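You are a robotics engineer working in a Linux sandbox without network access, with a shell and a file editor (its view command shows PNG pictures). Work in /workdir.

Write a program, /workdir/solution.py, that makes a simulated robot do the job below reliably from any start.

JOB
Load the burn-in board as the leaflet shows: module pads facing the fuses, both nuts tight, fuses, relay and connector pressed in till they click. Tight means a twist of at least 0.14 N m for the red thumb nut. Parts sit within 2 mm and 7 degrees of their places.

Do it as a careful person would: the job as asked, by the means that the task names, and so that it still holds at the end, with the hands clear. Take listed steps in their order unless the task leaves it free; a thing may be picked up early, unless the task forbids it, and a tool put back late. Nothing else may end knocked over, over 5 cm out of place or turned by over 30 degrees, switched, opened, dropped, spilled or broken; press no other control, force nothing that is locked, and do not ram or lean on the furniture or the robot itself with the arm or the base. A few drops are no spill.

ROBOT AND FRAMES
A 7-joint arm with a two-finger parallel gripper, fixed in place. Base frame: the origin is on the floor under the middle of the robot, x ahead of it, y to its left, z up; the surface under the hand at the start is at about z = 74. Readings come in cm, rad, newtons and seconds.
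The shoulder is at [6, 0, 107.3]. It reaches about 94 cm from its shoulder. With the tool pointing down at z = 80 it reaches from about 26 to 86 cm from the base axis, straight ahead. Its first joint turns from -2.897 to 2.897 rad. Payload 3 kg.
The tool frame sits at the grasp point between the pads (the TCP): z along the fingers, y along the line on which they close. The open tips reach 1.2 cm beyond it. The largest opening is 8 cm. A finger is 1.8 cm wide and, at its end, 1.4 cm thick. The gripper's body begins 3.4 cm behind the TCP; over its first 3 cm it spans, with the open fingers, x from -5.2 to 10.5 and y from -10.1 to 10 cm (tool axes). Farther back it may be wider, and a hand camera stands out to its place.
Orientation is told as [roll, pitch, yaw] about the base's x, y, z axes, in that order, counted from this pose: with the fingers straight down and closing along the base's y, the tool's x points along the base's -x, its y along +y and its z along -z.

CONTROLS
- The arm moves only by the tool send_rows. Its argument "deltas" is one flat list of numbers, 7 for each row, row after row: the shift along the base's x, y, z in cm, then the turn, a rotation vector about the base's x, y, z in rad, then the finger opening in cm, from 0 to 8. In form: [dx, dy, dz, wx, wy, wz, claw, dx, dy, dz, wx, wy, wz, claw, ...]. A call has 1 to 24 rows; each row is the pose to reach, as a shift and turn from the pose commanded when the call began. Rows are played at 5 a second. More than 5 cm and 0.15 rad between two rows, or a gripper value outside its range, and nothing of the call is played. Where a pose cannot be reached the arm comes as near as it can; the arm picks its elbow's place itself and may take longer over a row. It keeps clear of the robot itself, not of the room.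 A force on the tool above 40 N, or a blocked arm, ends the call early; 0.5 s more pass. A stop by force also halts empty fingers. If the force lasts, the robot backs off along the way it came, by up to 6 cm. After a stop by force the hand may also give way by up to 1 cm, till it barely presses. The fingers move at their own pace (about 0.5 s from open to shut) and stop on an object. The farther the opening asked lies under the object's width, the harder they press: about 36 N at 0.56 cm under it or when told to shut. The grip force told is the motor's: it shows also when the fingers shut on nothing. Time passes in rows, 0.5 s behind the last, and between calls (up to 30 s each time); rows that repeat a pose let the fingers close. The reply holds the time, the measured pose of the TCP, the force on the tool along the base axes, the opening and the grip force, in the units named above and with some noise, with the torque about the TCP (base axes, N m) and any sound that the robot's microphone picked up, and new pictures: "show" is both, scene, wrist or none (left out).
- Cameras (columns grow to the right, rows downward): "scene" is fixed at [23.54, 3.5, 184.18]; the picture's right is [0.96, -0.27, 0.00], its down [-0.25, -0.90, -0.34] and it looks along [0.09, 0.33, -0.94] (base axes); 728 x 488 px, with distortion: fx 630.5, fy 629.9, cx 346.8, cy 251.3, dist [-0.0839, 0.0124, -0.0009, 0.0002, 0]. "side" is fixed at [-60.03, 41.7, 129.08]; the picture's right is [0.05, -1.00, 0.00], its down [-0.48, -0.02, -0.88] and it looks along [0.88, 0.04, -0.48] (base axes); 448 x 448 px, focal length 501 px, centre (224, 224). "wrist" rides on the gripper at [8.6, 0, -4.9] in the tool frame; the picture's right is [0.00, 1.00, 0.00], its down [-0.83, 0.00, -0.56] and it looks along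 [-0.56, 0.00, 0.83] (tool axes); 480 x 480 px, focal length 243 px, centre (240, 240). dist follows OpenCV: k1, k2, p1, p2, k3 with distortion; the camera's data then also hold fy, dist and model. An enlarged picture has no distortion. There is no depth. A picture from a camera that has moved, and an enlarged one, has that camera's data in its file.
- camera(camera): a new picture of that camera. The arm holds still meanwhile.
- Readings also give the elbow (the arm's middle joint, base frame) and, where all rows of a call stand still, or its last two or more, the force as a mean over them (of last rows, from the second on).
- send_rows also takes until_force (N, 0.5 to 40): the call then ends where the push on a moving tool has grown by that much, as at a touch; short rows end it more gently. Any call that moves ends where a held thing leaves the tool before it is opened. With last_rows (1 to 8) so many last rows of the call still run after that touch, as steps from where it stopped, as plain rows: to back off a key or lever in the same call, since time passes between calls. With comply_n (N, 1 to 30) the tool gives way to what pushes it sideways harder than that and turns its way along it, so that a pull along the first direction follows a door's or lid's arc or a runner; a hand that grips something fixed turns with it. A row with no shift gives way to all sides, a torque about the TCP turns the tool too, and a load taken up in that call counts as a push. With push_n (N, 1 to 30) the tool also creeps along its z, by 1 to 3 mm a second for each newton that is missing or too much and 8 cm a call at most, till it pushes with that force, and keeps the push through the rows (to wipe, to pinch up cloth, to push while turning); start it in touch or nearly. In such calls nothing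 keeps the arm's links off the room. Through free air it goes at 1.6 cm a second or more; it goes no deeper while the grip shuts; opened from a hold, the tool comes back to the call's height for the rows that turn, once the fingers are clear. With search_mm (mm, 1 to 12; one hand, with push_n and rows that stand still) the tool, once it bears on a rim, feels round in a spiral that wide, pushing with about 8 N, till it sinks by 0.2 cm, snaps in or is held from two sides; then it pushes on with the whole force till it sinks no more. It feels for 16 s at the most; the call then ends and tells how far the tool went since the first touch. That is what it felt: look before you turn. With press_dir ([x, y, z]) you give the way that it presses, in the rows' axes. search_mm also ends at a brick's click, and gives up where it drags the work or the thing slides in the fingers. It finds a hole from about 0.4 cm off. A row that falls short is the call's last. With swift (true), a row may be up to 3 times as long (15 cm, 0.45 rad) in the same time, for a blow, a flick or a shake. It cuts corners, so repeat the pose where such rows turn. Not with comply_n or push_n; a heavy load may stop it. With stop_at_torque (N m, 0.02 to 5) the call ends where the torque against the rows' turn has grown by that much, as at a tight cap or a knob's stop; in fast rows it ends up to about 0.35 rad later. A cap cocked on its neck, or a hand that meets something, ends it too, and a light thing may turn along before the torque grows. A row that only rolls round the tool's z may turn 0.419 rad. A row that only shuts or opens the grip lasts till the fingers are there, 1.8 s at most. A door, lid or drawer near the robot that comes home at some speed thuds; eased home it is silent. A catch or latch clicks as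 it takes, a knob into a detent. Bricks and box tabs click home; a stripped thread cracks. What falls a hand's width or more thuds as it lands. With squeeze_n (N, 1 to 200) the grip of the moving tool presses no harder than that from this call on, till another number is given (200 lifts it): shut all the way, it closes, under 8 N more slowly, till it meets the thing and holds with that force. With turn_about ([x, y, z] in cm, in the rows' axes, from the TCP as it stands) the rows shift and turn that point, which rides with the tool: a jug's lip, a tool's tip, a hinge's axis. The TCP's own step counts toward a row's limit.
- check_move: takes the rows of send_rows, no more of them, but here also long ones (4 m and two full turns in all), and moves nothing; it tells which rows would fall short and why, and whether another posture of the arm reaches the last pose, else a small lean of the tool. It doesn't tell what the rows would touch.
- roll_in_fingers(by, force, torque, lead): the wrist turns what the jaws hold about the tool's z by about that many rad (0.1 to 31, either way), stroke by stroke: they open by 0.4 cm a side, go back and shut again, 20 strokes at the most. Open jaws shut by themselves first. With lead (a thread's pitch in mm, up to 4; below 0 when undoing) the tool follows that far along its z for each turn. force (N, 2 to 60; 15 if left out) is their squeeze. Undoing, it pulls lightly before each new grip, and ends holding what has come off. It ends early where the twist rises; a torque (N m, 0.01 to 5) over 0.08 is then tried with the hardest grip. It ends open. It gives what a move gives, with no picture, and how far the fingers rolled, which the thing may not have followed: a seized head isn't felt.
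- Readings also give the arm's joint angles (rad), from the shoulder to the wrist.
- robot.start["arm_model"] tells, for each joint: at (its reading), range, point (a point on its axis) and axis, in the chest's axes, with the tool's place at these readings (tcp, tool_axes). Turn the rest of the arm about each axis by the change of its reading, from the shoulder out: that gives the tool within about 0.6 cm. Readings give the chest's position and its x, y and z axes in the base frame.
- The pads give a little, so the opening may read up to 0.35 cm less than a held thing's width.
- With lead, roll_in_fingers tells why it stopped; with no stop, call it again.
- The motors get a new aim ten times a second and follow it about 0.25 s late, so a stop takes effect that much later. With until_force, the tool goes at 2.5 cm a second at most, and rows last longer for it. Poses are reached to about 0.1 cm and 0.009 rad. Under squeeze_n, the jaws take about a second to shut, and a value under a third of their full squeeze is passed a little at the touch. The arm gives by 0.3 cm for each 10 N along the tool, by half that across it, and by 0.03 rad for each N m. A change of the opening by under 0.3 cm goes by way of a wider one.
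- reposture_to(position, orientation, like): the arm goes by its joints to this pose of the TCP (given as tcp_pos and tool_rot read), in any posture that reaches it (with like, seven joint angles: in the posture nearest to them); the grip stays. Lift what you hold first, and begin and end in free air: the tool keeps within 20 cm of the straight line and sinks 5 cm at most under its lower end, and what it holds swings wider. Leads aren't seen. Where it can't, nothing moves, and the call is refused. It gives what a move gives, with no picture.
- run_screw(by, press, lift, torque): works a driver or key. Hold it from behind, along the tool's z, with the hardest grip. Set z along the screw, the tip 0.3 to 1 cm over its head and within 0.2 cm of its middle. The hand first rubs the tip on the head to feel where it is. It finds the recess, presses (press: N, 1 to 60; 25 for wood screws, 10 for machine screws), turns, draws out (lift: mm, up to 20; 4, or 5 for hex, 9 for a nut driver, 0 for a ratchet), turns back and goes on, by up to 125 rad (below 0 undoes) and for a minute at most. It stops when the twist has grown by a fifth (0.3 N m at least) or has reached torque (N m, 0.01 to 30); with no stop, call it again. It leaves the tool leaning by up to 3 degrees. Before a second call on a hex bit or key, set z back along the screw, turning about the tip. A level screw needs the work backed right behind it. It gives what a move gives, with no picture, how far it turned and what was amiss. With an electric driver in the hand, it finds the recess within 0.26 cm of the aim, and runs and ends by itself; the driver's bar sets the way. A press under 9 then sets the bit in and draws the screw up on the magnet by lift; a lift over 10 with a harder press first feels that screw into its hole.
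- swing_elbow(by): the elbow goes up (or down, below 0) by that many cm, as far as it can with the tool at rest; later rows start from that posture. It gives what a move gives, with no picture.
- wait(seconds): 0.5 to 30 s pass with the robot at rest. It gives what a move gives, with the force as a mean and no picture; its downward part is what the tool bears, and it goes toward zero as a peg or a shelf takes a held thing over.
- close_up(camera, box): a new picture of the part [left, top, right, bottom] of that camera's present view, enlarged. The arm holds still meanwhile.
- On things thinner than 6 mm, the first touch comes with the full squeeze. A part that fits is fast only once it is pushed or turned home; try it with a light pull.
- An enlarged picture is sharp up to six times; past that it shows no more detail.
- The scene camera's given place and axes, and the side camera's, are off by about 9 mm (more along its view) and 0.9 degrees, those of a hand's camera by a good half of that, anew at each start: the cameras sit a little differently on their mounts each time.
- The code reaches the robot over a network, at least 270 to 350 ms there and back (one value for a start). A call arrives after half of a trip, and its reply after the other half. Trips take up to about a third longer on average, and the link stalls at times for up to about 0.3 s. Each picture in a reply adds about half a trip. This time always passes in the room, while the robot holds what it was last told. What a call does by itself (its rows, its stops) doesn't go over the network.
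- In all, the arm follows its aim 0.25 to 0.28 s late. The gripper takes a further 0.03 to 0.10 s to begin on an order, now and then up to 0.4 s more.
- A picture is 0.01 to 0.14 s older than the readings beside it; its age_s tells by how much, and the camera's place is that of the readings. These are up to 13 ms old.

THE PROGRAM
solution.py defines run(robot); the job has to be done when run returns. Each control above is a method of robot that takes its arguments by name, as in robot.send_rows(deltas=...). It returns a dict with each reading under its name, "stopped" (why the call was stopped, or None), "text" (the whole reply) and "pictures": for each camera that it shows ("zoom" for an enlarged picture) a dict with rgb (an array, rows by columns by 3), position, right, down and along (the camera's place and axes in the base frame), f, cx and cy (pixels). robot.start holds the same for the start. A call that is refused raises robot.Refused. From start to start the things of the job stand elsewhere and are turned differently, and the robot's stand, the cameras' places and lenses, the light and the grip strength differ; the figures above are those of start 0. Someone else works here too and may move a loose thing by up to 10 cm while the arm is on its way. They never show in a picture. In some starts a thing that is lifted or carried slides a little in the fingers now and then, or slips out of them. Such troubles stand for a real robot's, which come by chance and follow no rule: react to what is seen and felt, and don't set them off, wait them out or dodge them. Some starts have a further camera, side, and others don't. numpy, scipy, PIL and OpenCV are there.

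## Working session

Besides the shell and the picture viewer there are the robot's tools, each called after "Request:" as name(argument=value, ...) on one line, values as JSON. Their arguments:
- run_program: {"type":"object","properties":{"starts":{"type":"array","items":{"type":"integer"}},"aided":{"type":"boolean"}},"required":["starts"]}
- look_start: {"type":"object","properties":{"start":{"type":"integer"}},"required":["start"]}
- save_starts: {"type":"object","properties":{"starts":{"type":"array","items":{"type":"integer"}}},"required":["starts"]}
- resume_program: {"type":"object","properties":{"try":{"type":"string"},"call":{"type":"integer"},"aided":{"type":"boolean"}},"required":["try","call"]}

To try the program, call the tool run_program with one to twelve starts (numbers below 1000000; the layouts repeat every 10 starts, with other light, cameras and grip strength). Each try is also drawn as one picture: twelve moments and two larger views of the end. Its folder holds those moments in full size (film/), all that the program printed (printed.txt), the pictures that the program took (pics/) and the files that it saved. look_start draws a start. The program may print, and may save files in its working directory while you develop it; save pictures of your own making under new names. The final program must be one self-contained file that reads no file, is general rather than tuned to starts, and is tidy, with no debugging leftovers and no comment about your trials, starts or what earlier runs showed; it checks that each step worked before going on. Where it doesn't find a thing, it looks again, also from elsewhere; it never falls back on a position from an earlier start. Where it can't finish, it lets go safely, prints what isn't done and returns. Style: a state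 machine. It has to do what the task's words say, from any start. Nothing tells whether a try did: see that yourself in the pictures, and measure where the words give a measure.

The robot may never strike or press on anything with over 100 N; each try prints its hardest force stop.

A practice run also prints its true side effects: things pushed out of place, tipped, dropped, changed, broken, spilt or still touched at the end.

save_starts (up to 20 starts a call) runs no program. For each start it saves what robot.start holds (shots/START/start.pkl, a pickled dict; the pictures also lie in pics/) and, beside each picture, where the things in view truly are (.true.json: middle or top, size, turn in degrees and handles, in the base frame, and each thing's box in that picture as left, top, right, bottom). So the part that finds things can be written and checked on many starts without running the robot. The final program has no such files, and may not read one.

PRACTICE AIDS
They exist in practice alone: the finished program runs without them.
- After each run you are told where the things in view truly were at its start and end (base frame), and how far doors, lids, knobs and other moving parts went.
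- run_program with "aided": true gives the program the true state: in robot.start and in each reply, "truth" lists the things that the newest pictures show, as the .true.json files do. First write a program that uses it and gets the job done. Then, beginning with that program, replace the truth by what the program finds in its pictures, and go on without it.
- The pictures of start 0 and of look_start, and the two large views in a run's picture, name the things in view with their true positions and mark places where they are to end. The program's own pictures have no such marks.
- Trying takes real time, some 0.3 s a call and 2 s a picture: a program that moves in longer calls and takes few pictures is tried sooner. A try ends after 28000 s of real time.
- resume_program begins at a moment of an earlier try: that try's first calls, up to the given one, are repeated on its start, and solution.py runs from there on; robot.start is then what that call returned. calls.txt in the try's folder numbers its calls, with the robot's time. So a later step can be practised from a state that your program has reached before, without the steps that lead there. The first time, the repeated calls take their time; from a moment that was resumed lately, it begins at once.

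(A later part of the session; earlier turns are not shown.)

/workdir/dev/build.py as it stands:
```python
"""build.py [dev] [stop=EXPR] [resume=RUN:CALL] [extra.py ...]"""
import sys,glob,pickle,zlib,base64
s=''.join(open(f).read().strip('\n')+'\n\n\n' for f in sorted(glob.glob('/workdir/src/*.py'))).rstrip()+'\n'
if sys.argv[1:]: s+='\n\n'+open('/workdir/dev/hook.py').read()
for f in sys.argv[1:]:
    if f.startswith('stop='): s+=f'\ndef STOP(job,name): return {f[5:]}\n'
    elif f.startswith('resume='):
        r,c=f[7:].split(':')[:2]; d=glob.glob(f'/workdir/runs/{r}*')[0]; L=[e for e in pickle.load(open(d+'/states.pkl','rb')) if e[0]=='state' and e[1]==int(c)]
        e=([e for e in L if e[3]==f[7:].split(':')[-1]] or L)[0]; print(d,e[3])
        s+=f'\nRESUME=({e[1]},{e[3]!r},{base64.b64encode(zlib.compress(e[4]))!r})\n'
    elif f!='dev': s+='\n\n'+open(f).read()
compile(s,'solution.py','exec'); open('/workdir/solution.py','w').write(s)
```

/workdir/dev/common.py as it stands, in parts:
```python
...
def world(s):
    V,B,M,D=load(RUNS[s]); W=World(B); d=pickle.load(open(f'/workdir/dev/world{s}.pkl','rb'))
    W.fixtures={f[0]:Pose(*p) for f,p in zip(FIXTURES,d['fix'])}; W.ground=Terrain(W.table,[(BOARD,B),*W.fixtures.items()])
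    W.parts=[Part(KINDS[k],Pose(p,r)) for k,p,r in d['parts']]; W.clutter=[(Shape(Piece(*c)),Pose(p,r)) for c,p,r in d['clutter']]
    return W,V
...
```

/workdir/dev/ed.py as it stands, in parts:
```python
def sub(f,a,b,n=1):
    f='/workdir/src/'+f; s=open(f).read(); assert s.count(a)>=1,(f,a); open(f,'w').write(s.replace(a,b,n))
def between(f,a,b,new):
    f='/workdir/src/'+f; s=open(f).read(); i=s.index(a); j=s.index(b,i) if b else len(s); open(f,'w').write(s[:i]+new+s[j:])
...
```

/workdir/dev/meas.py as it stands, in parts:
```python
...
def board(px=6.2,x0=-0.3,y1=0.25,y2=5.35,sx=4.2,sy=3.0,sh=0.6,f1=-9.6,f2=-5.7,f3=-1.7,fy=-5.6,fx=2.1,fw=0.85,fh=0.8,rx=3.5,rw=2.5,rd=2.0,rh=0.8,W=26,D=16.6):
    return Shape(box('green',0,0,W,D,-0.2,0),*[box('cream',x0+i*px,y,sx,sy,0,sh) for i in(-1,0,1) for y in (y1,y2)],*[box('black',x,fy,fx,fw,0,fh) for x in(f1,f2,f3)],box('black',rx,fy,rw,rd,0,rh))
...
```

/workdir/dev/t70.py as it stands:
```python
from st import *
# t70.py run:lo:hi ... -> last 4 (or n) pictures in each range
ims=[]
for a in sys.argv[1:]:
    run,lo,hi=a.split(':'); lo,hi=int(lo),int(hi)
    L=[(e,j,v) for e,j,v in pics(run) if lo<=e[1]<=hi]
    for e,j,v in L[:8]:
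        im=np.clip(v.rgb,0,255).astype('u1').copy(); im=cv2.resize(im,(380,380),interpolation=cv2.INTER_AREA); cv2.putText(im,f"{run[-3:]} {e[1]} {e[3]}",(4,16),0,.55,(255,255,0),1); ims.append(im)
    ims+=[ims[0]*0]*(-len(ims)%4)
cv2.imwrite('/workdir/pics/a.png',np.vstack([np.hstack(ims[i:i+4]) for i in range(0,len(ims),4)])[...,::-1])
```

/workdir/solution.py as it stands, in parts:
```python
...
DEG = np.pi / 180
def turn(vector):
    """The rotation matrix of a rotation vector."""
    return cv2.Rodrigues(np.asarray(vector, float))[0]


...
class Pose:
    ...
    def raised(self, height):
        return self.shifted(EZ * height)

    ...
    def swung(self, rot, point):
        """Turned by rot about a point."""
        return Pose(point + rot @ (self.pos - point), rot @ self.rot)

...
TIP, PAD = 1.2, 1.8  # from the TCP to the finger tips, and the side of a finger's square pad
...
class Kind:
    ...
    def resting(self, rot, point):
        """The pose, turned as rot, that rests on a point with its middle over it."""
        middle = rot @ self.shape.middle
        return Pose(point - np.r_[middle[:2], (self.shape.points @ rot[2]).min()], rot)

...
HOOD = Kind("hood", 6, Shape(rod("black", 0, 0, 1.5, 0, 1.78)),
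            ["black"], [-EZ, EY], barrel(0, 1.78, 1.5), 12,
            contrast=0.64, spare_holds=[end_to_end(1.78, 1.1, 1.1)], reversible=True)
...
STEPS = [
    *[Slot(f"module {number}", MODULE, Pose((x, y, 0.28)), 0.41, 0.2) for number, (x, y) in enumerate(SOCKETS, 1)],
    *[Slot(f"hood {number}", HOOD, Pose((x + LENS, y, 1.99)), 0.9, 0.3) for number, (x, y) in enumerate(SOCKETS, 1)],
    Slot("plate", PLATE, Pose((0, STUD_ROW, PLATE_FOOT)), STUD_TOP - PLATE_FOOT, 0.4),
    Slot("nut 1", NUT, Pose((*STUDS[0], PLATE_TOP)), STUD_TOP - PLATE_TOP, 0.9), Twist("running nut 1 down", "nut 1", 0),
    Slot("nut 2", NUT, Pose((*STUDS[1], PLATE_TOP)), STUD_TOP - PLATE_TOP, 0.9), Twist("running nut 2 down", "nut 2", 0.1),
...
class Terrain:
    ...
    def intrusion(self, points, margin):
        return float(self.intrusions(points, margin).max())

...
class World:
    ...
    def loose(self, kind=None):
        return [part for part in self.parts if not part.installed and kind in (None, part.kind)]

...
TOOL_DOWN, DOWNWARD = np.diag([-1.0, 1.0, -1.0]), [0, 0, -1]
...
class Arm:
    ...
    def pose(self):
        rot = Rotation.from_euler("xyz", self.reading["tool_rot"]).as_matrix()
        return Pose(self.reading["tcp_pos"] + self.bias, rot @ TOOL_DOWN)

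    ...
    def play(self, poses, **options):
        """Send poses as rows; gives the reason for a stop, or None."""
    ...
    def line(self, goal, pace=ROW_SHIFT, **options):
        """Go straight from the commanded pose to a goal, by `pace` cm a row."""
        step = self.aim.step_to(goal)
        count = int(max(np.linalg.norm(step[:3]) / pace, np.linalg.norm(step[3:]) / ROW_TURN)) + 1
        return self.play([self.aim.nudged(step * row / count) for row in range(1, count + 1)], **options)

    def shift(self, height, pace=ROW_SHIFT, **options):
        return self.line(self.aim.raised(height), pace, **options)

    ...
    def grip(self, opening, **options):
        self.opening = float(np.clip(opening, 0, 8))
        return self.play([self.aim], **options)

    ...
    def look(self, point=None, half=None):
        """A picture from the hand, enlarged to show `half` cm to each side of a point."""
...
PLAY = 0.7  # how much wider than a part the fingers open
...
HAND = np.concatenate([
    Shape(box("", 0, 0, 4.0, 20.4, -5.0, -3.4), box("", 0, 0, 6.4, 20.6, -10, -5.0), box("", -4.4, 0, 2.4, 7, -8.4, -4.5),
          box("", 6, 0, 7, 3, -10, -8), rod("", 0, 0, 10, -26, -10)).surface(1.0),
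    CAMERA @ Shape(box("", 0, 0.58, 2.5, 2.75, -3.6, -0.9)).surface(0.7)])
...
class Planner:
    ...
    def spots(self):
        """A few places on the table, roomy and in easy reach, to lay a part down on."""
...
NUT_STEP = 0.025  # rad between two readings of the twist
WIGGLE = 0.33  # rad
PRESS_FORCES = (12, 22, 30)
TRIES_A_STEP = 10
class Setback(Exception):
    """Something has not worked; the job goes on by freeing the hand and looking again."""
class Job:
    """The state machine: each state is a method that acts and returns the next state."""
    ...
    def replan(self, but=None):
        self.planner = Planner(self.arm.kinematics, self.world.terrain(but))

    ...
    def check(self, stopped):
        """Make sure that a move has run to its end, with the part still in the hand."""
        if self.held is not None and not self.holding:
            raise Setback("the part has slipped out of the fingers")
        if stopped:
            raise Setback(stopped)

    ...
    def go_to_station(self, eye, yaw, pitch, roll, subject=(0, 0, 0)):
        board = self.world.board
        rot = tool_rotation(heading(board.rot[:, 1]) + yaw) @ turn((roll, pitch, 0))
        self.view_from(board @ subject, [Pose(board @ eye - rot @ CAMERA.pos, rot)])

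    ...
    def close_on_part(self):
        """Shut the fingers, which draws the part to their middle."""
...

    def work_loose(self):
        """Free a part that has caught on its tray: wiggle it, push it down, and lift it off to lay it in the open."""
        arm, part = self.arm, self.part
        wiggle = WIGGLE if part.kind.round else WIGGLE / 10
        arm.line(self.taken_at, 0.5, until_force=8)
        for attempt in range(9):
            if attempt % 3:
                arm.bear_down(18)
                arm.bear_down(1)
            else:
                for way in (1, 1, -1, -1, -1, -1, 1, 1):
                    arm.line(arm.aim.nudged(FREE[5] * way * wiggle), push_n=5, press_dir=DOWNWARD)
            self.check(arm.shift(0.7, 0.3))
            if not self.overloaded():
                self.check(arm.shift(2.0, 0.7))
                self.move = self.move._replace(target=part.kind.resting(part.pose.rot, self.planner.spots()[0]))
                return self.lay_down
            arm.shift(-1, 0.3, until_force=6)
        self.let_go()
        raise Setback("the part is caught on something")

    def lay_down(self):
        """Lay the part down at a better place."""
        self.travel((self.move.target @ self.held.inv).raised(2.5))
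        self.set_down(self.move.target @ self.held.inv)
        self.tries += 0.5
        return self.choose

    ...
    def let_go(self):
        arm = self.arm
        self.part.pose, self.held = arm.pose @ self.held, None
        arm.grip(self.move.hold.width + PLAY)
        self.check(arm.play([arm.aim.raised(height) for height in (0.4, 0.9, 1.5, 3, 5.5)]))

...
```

```bash
cd /workdir; cat dev/ed.py; cp -r src dev/src_1450; cat > /tmp/e1.py <<'EOF'
from ed import *
between(J,'    def work_loose(self):','    def lay_down(self):','''    def work_loose(self):
        """Prise up a part that has caught on its tray, with a finger tip on the tray as the fulcrum."""
        arm, part, width = self.arm, self.part, self.move.hold.width
        upright, terrain = self.taken_at, self.planner.terrain
        edges = {side: np.linspace((-0.8, 0, 0), (0.8, 0, 0), 9) + (0, side * (width / 2 + 1.3), TIP) for side in (-1, 1)}
        for side in sorted(edges, key=lambda side: -terrain.intrusion(upright @ edges[side], 0)):
            arm.line(upright.raised(0.2), 0.4, until_force=8)
            arm.grip(width + PLAY / 2)
            arm.shift(-1, 0.15, until_force=4)
            self.close_on_part()
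            fulcrum, axis = arm.pose @ edges[side].mean(0), side * upright.rot[:, 0]
            leans = [arm.aim.swung(turn(axis * angle), fulcrum) for angle in np.linspace(0, PRISE, 16)]
            leans = [pose for pose in leans if terrain.intrusion(pose @ HAND, 0.5) < -0.3]
            self.check(arm.play(leans + leans[-1:] * 4, push_n=10, press_dir=DOWNWARD))
            self.check(arm.shift(1.2, 0.3))
            if not self.overloaded():
                self.check(arm.shift(2.0, 0.7))
                self.move = self.move._replace(target=part.kind.resting(part.pose.rot, self.planner.spots()[0]))
                return self.lay_down
            arm.shift(-1.5, 0.3, until_force=6)
        self.let_go()
        raise Setback("the part is caught on something")

''')
sub(J,'WIGGLE = 0.33  # rad\n','PRISE = 18 * DEG\n')
EOF
cd dev; PYTHONPATH=. python3 /tmp/e1.py; cat > x_jam4.py <<'EOF'
def choose(self):
    if _S.get('jam'):
        self.replan(); self.go_to_station((-28,-7,45),0,.25,0,(-28,0,0)); self.arm.look(); return None
    _S['jam']=1; self.slot=STEPS[6]; self.move=None
    self.part=min(self.world.loose(HOOD),key=lambda p:np.linalg.norm(p.middle-(26.5,61.2,75.5))); return self.inspect
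Job.choose=choose
Job.target=lambda self:self.world.board@self.slot.pose
_over=Job.overloaded
def overloaded(self):
    r=_over(self); self.arm.look(self.arm.pose@(0,0,1.5),5); return r
Job.overloaded=overloaded
def STOP(job,name): return name in('recover','carry')
EOF
cd ..; python3 dev/build.py dev/x_jam4.py; grep -n "def work_loose" -A28 solution.py | head -40
```

```text
def sub(f,a,b,n=1):
    f='/workdir/src/'+f; s=open(f).read(); assert s.count(a)>=1,(f,a); open(f,'w').write(s.replace(a,b,n))
def between(f,a,b,new):
    f='/workdir/src/'+f; s=open(f).read(); i=s.index(a); j=s.index(b,i) if b else len(s); open(f,'w').write(s[:i]+new+s[j:])
G,M,V,W,A,P,J='10_geometry.py 20_models.py 30_vision.py 35_world.py 40_arm.py 45_plan.py 50_job.py'.split()
1818:    def work_loose(self):
1819-        """Prise up a part that has caught on its tray, with a finger tip on the tray as the fulcrum."""
1820-        arm, part, width = self.arm, self.part, self.move.hold.width
1821-        upright, terrain = self.taken_at, self.planner.terrain
1822-        edges = {side: np.linspace((-0.8, 0, 0), (0.8, 0, 0), 9) + (0, side * (width / 2 + 1.3), TIP) for side in (-1, 1)}
1823-        for side in sorted(edges, key=lambda side: -terrain.intrusion(upright @ edges[side], 0)):
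1824-            arm.line(upright.raised(0.2), 0.4, until_force=8)
1825-            arm.grip(width + PLAY / 2)
1826-            arm.shift(-1, 0.15, until_force=4)
1827-            self.close_on_part()
1828-            fulcrum, axis = arm.pose @ edges[side].mean(0), side * upright.rot[:, 0]
1829-            leans = [arm.aim.swung(turn(axis * angle), fulcrum) for angle in np.linspace(0, PRISE, 16)]
1830-            leans = [pose for pose in leans if terrain.intrusion(pose @ HAND, 0.5) < -0.3]
1831-            self.check(arm.play(leans + leans[-1:] * 4, push_n=10, press_dir=DOWNWARD))
1832-            self.check(arm.shift(1.2, 0.3))
1833-            if not self.overloaded():
1834-                self.check(arm.shift(2.0, 0.7))
1835-                self.move = self.move._replace(target=part.kind.resting(part.pose.rot, self.planner.spots()[0]))
1836-                return self.lay_down
1837-            arm.shift(-1.5, 0.3, until_force=6)
1838-        self.let_go()
1839-        raise Setback("the part is caught on something")
1840-
1841-    def lay_down(self):
1842-        """Lay the part down at a better place."""
1843-        self.travel((self.move.target @ self.held.inv).raised(2.5))
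1844-        self.set_down(self.move.target @ self.held.inv)
1845-        self.tries += 0.5
1846-        return self.choose
```

Request:
run_program(starts=[118,128,138])

```text
start 118: the program ran to its end; ended at 84 s after 54 calls; force stops 1, the hardest at 40 N; side effects: none; picture: runs/040_start118/film.png
truly, at the start (base frame, cm): camera module middle [30.8, 72.3, 75.3], turned -130.0 degrees; lens hood middle [26.5, 61.2, 75.5], turned -153.0 degrees; camera module middle [13.8, 44.6, 75.8], turned -177.0 degrees; lens hood middle [30.1, 21.2, 74.9], turned -5.0 degrees; camera module middle [54.1, 38.1, 75.3], turned -46.0 degrees; lens hood middle [14.0, 33.2, 74.9], turned 34.0 degrees; camera module middle [8.2, 64.4, 75.3], turned 50.0 degrees; lens hood middle [14.9, 37.7, 74.9], turned 149.0 degrees; camera module middle [20.3, 71.1, 75.3], turned 28.0 degrees; lens hood middle [17.8, 35.9, 74.9], turned 65.0 degrees; camera module middle [21.7, 30.1, 75.3], turned -109.0 degrees; lens hood middle [7.2, 43.7, 74.9], turned -38.0 degrees; hold-down plate middle [71.5, 21.6, 76.0], turned 56.0 degrees; red thumb nut middle [54.4, 19.8, 75.2], turned -13.0 degrees; red thumb nut middle [43.5, 6.5, 74.7], turned -33.0 degrees; purple blade fuse middle [33.6, 17.2, 74.3], turned 73.0 degrees
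truly, at the end (base frame, cm): camera module middle [30.8, 72.3, 75.3], turned -130.0 degrees; lens hood middle [25.7, 61.4, 75.5], turned -150.0 degrees; camera module middle [13.9, 45.1, 75.8], turned 177.0 degrees; lens hood middle [30.1, 21.2, 74.9], turned -5.0 degrees; camera module middle [54.1, 38.1, 75.3], turned -46.0 degrees; lens hood middle [14.0, 33.2, 74.9], turned 34.0 degrees; camera module middle [8.2, 64.4, 75.3], turned 50.0 degrees; lens hood middle [14.9, 37.7, 74.9], turned 149.0 degrees; camera module middle [20.3, 71.1, 75.3], turned 28.0 degrees; lens hood middle [17.8, 35.9, 74.9], turned 65.0 degrees; camera module middle [21.7, 30.1, 75.3], turned -109.0 degrees; lens hood middle [7.2, 43.7, 74.9], turned -38.0 degrees; hold-down plate middle [71.5, 21.6, 76.0], turned 56.0 degrees; red thumb nut middle [54.4, 19.8, 75.2], turned -13.0 degrees; red thumb nut middle [43.5, 6.5, 74.7], turned -33.0 degrees; purple blade fuse middle [33.6, 17.2, 74.3], turned 73.0 degrees
hood 1: the part has slipped out of the fingers
real 84 sim 84.2 calls 54 pics 25 done 0

start 128: the program ran to its end; ended at 82 s after 55 calls; force stops 0; side effects: none; picture: runs/040_start128/film.png
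truly, at the start (base frame, cm): camera module middle [30.8, 72.3, 75.3], turned -130.0 degrees; lens hood middle [26.5, 61.2, 75.5], turned -153.0 degrees; camera module middle [13.8, 44.6, 75.8], turned -177.0 degrees; lens hood middle [30.1, 21.2, 74.9], turned -5.0 degrees; camera module middle [54.1, 38.1, 75.3], turned -46.0 degrees; lens hood middle [14.0, 33.2, 74.9], turned 34.0 degrees; camera module middle [8.2, 64.4, 75.3], turned 50.0 degrees; lens hood middle [14.9, 37.7, 74.9], turned 149.0 degrees; camera module middle [20.3, 71.1, 75.3], turned 28.0 degrees; lens hood middle [17.8, 35.9, 74.9], turned 65.0 degrees; camera module middle [21.7, 30.1, 75.3], turned -109.0 degrees; lens hood middle [7.2, 43.7, 74.9], turned -38.0 degrees; hold-down plate middle [71.5, 21.5, 76.0], turned 56.0 degrees; red thumb nut middle [54.4, 19.8, 75.2], turned -13.0 degrees; red thumb nut middle [43.5, 6.5, 74.7], turned -33.0 degrees; purple blade fuse middle [33.6, 17.2, 74.3], turned 73.0 degrees
truly, at the end (base frame, cm): camera module middle [30.8, 72.3, 75.3], turned -130.0 degrees; lens hood middle [25.9, 61.1, 75.5], turned -151.0 degrees; camera module middle [14.0, 44.9, 75.8], turned -179.0 degrees; lens hood middle [30.1, 21.2, 74.9], turned -5.0 degrees; camera module middle [54.1, 38.1, 75.3], turned -46.0 degrees; lens hood middle [14.0, 33.2, 74.9], turned 34.0 degrees; camera module middle [8.2, 64.4, 75.3], turned 50.0 degrees; lens hood middle [14.9, 37.7, 74.9], turned 149.0 degrees; camera module middle [20.3, 71.1, 75.3], turned 28.0 degrees; lens hood middle [17.8, 35.9, 74.9], turned 65.0 degrees; camera module middle [21.7, 30.1, 75.3], turned -109.0 degrees; lens hood middle [7.2, 43.7, 74.9], turned -38.0 degrees; hold-down plate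 middle [71.5, 21.5, 76.0], turned 56.0 degrees; red thumb nut middle [54.4, 19.8, 75.2], turned -13.0 degrees; red thumb nut middle [43.5, 6.5, 74.7], turned -33.0 degrees; purple blade fuse middle [33.6, 17.2, 74.3], turned 73.0 degrees
hood 1: the part has slipped out of the fingers
real 81 sim 81.9 calls 55 pics 25 done 0

start 138: the program ran to its end; ended at 108 s after 66 calls; force stops 1, the hardest at 40 N; side effects: bi hood0 is still touched; picture: runs/040_start138/film.png
truly, at the start (base frame, cm): camera module middle [30.8, 72.3, 75.3], turned -130.0 degrees; lens hood middle [26.5, 61.2, 75.5], turned -153.0 degrees; camera module middle [13.8, 44.6, 75.8], turned -177.0 degrees; lens hood middle [30.1, 21.2, 74.9], turned -5.0 degrees; camera module middle [54.1, 38.1, 75.3], turned -46.0 degrees; lens hood middle [14.0, 33.2, 74.9], turned 34.0 degrees; camera module middle [8.2, 64.4, 75.3], turned 50.0 degrees; lens hood middle [14.9, 37.7, 74.9], turned 149.0 degrees; camera module middle [20.3, 71.1, 75.3], turned 28.0 degrees; lens hood middle [17.8, 35.9, 74.9], turned 65.0 degrees; camera module middle [21.7, 30.1, 75.3], turned -109.0 degrees; lens hood middle [7.2, 43.7, 74.9], turned -38.0 degrees; hold-down plate middle [71.5, 21.5, 76.0], turned 56.0 degrees; red thumb nut middle [54.4, 19.8, 75.2], turned -13.0 degrees; red thumb nut middle [43.5, 6.5, 74.7], turned -33.0 degrees; purple blade fuse middle [33.6, 17.2, 74.3], turned 73.0 degrees
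truly, at the end (base frame, cm): camera module middle [30.8, 72.3, 75.3], turned -130.0 degrees; lens hood middle [27.3, 60.6, 81.3], turned -126.0 degrees; camera module middle [14.4, 43.9, 75.8], turned -161.0 degrees; lens hood middle [30.1, 21.2, 74.9], turned -5.0 degrees; camera module middle [54.1, 38.1, 75.3], turned -46.0 degrees; lens hood middle [14.0, 33.2, 74.9], turned 34.0 degrees; camera module middle [8.2, 64.4, 75.3], turned 50.0 degrees; lens hood middle [14.9, 37.7, 74.9], turned 149.0 degrees; camera module middle [20.3, 71.1, 75.3], turned 28.0 degrees; lens hood middle [17.4, 35.4, 74.9], turned 73.0 degrees; camera module middle [21.7, 30.1, 75.3], turned -109.0 degrees; lens hood middle [7.2, 43.7, 74.9], turned -38.0 degrees; hold-down plate middle [71.5, 21.5, 76.0], turned 56.0 degrees; red thumb nut middle [54.4, 19.8, 75.2], turned -13.0 degrees; red thumb nut middle [43.5, 6.5, 74.7], turned -33.0 degrees; purple blade fuse middle [33.6, 17.2, 74.3], turned 73.0 degrees
hood 1: the part is caught on something
real 106 sim 107.3 calls 66 pics 26 done 0
```

```bash
cd /workdir; for s in 118 128 138; do echo "--- $s"; sed -n '/== pick/,$p' runs/040_start$s/log.txt | grep -v " pic " | cut -c1-200; done; cd dev; python3 t70.py 040_start118:40:60 040_start128:40:60 040_start138:40:70
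```

```text
--- 118
== pick @37 hood 1 w60
   38 t60 r2 [0.03, -0.01, -1.27]  -> [-26.56, 8.94, 4.42] F [-0.0, -0.7, 0.2] w 2.23  
   39 t61 r2 [0.02, 0.0, -1.52]  -> [-26.49, 8.88, 2.79] F [-0.8, 0.4, 0.3] w 2.23  
   40 t62 r4 [0.0, 0.0, -1.51] {'until_force': 4} -> [-26.47, 8.94, 1.37] F [-0.1, -0.6, 0.2] w 2.23  
   41 t64 r3 [0.0, 0.0, -0.44] {'until_force': 3} -> [-26.59, 8.94, 0.91] F [-0.4, -0.2, 0.3] w 2.23  
   42 t65 r1 [0.0, 0.0, 0.0] {'squeeze_n': 200} -> [-26.58, 8.97, 0.92] F [0.6, -0.4, 1.9] w 1.43  
   43 t66 r3 [0.0, 0.0, 2.0]  -> [-26.66, 8.86, 2.74] F [0.8, -2.2, -2.9] w 1.43  
   44 t68 wait {'seconds': 0.5} -> [-26.67, 8.89, 2.76] F [-0.4, -2.6, -2.8] w 1.4  
== work_loose @45 hood 1 w69
   46 t70 r5 [0.09, 0.08, -1.64] {'until_force': 8} -> [-26.4, 9.03, 1.13] F [-0.4, -0.2, -2.7] w 1.4 T [0.04, 0.06, -0.11]  
   47 t71 r1 [0.0, 0.0, 0.0]  -> [-26.42, 9.05, 1.25] F [0.0, -0.1, -0.4] w 1.81 T [0.03, 0.0, 0.05]  
   48 t74 r7 [0.0, 0.0, -1.0] {'until_force': 4} -> [-26.52, 9.05, 0.57] F [-0.1, -0.1, 0.5] w 1.84 T [-0.03, -0.01, 0.04] stopped in row 7: TOUCH 
   49 t75 r1 [0.0, 0.0, 0.0] {'squeeze_n': 200} -> [-26.44, 9.12, 0.59] F [0.0, -0.2, 1.1] w 1.47 T [0.05, 0.16, 0.02]  
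   50 t80 r20 [0.41, 0.24, 0.61] {'push_n': 10, 'press_dir': [0, 0, -1]} -> [-26.18, 9.28, 0.87] F [-2.1, -2.8, 9.9] w 1.59 T [-0.26, -0.19, 0.04]  
   51 t82 r5 [0.0, 0.0, 1.2]  -> [-26.08, 9.39, 1.53] F [0.1, -0.2, -2.8] w 1.55 T [0.0, -0.12, 0.02]  
   52 t83 wait {'seconds': 0.5} -> [-25.99, 9.44, 1.92] F [0.0, 0.2, 0.9] w 0.0 T [0.06, 0.0, 0.03]  
   54 t84 r3 [0.0, 0.0, 2.0]  -> [-26.0, 9.39, 1.88] F [1.0, -0.1, 0.9] w 0.0 T [-0.01, 0.05, -0.03] stopped in row 1: the force on the tool passed its limit at 40 N (the readings are from after the s
   SETBACK the part has slipped out of the fingers
   > hood 1: the part has slipped out of the fingers
== recover @54 hood 1 w84
   > real 84 sim 84.2 calls 54 pics 25 done 0
--- 128
== pick @37 hood 1 w57
   38 t56 r2 [-0.0, 0.12, -1.28]  -> [-26.57, 8.91, 4.31] F [0.3, 0.6, -0.1] w 2.25  
   39 t57 r2 [0.02, 0.04, -1.48]  -> [-26.42, 9.1, 2.88] F [0.1, -0.4, 0.5] w 2.25  
   40 t58 r1 [-0.06, -0.04, -0.01]  -> [-26.52, 9.12, 2.91] F [-0.6, -0.2, -0.9] w 2.25  
   41 t60 r4 [0.0, 0.0, -1.63] {'until_force': 4} -> [-26.44, 9.25, 1.22] F [-0.6, 0.3, -0.3] w 2.25  
   42 t61 r2 [0.0, 0.0, -0.29] {'until_force': 3} -> [-26.44, 9.28, 0.97] F [0.4, -0.0, 0.6] w 2.25  
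   43 t62 r1 [0.0, 0.0, 0.0] {'squeeze_n': 200} -> [-26.47, 9.24, 0.96] F [-0.3, -0.4, 0.3] w 1.41  
   44 t64 r3 [0.0, 0.0, 2.0]  -> [-26.51, 9.11, 2.99] F [-0.1, -1.5, -2.9] w 1.41  
   45 t65 wait {'seconds': 0.5} -> [-26.5, 9.11, 3.02] F [0.3, -0.1, -2.8] w 1.41  
== work_loose @46 hood 1 w66
   47 t68 r5 [0.03, 0.13, -1.86] {'until_force': 8} -> [-26.42, 9.27, 1.08] F [-0.1, 0.1, -3.0] w 1.41 T [0.02, 0.1, 0.06]  
   48 t69 r1 [0.0, 0.0, 0.0]  -> [-26.43, 9.28, 1.12] F [-0.2, -0.0, -0.4] w 1.8 T [0.04, 0.01, 0.0]  
   49 t71 r7 [0.0, 0.0, -1.0] {'until_force': 4} -> [-26.39, 9.33, 0.66] F [0.2, -0.1, 0.9] w 1.8 T [0.04, 0.0, -0.01] stopped in row 6: TOUCH 
   50 t72 r1 [0.0, 0.0, 0.0] {'squeeze_n': 200} -> [-26.37, 9.35, 0.67] F [-0.0, -0.1, 0.6] w 1.48 T [-0.09, -0.06, 0.05]  
   51 t77 r20 [0.41, 0.24, 0.58] {'push_n': 10, 'press_dir': [0, 0, -1]} -> [-26.05, 9.57, 1.25] F [0.2, -4.2, 11.0] w 1.49 T [-0.09, -0.26, -0.01]  
   52 t79 r5 [0.0, 0.0, 1.2]  -> [-26.1, 9.5, 1.86] F [-0.5, 2.5, -3.0] w 1.41 T [0.02, -0.07, -0.04]  
   53 t80 wait {'seconds': 0.5} -> [-26.04, 9.54, 1.97] F [0.0, -0.2, 0.1] w 0.02 T [0.0, 0.0, 0.03]  
   55 t82 r3 [0.0, 0.0, 2.0]  -> [-26.04, 9.54, 1.99] F [-0.1, -0.2, -0.1] w 0.02 T [0.03, -0.02, -0.04] stopped in row 1: the held thing left the tool 
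   SETBACK the part has slipped out of the fingers
   > hood 1: the part has slipped out of the fingers
== recover @55 hood 1 w81
   > real 81 sim 81.9 calls 55 pics 25 done 0
--- 138
== pick @37 hood 1 w60
   38 t59 r2 [0.04, -0.04, -1.26]  -> [-26.52, 9.05, 4.24] F [-0.3, -0.7, -0.8] w 2.21  
   39 t60 r2 [0.01, -0.02, -1.46]  -> [-26.45, 9.09, 2.78] F [-0.8, -0.6, -0.3] w 2.21  
   40 t61 r1 [-0.03, -0.07, 0.06]  -> [-26.48, 8.95, 2.87] F [0.9, -0.8, -0.3] w 2.21  
   41 t63 r4 [0.0, 0.0, -1.59] {'until_force': 4} -> [-26.33, 8.89, 1.19] F [0.6, -0.6, 0.0] w 2.21  
   42 t64 r2 [0.0, 0.0, -0.26] {'until_force': 3} -> [-26.35, 8.9, 0.97] F [-0.6, 0.1, 0.2] w 2.21  
   43 t66 r1 [0.0, 0.0, 0.0] {'squeeze_n': 200} -> [-26.37, 8.88, 0.96] F [0.0, -0.2, 0.4] w 1.41  
   44 t67 r3 [0.0, 0.0, 2.0]  -> [-26.35, 8.84, 2.9] F [-0.8, -0.8, -3.1] w 1.41  
   45 t68 wait {'seconds': 0.5} -> [-26.35, 8.85, 2.89] F [-0.8, -1.6, -2.8] w 1.41  
== work_loose @46 hood 1 w69
   47 t71 r5 [-0.02, 0.04, -1.73] {'until_force': 8} -> [-26.38, 8.97, 1.18] F [0.2, -0.1, -2.6] w 1.41 T [0.03, 0.07, -0.04]  
   48 t72 r1 [0.0, 0.0, 0.0]  -> [-26.37, 8.96, 1.3] F [0.1, 0.1, -0.6] w 1.88 T [-0.02, -0.03, 0.01]  
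   49 t75 r7 [0.0, 0.0, -1.0] {'until_force': 4} -> [-26.4, 9.02, 0.57] F [-0.8, 0.2, 0.8] w 1.88 T [0.0, 0.0, -0.04] stopped in row 7: TOUCH 
   50 t76 r1 [0.0, 0.0, 0.0] {'squeeze_n': 200} -> [-26.39, 9.03, 0.58] F [0.3, 0.0, 1.0] w 1.44 T [0.3, 0.12, -0.12]  
   51 t81 r20 [0.41, 0.24, 0.58] {'push_n': 10, 'press_dir': [0, 0, -1]} -> [-26.1, 9.37, 0.91] F [-2.8, -1.5, 10.7] w 1.43 T [-0.1, 0.05, -0.14]  
   52 t83 r5 [0.0, 0.0, 1.2]  -> [-25.97, 9.2, 1.47] F [0.3, 2.3, -1.9] w 1.44 T [-0.01, 0.03, -0.24]  
   53 t84 wait {'seconds': 0.5} -> [-26.02, 9.23, 1.49] F [-0.6, 1.4, -2.1] w 1.43 T [-0.1, 0.12, -0.14]  
   55 t87 r6 [0.0, 0.0, -1.5] {'until_force': 6} -> [-26.11, 9.31, 1.03] F [-1.3, 0.8, -1.9] w 1.41 T [-0.08, 0.13, -0.25] stopped in row 5: TOUCH 
   56 t88 r3 [-0.26, -0.42, 0.13] {'until_force': 8} -> [-26.19, 8.9, 1.17] F [1.3, 2.8, -0.7] w 1.45 T [0.17, 0.5, -0.15]  
   57 t91 r1 [0.0, 0.0, 0.0]  -> [-26.43, 8.88, 1.23] F [1.0, -0.0, 2.1] w 1.94 T [-0.01, 0.01, 0.0] stopped in row 1: the force on the tool passed its limit at 40 N (the readings are from after the s
   58 t92 r7 [0.0, 0.0, -1.0] {'until_force': 4} -> [-26.44, 8.88, 0.88] F [-0.1, -0.4, 0.3] w 1.85 T [0.02, 0.02, -0.03] stopped in row 5: TOUCH 
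   59 t94 r1 [0.0, 0.0, 0.0] {'squeeze_n': 200} -> [-26.45, 8.9, 0.9] F [-1.6, -0.7, 0.5] w 1.42 T [-0.12, 0.33, -0.1]  
   60 t99 r20 [-0.4, -0.23, 0.57] {'push_n': 10, 'press_dir': [0, 0, -1]} -> [-26.7, 8.75, 0.85] F [4.4, -2.9, 10.3] w 1.55 T [0.11, 0.52, -0.2]  
   61 t100 r5 [0.0, 0.0, 1.2]  -> [-26.77, 8.74, 1.48] F [-0.2, 1.1, -1.7] w 1.53 T [0.09, 0.4, -0.1]  
   62 t102 wait {'seconds': 0.5} -> [-26.83, 8.64, 1.48] F [-1.4, -1.3, -0.5] w 0.78 T [0.09, 0.55, -0.1]  
   64 t104 r6 [0.0, 0.0, -1.5] {'until_force': 6} -> [-26.78, 8.75, 1.69] F [1.0, -2.0, 4.5] w 0.77 T [-0.06, -0.01, -0.02] stopped in row 3: TOUCH 
   65 t106 r1 [0.0, 0.0, 0.0]  -> [-26.78, 8.75, 1.69] F [-0.2, -0.1, 0.2] w 2.15 T [0.0, -0.02, 0.02]  
   66 t107 r5 [0.0, 0.0, 5.5]  -> [-26.89, 8.75, 6.98] F [-0.1, 0.3, -0.5] w 2.15 T [-0.01, 0.03, -0.03]  
   SETBACK the part is caught on something
   > hood 1: the part is caught on something
== recover @66 hood 1 w106
   > real 106 sim 107.3 calls 66 pics 26 done 0
```

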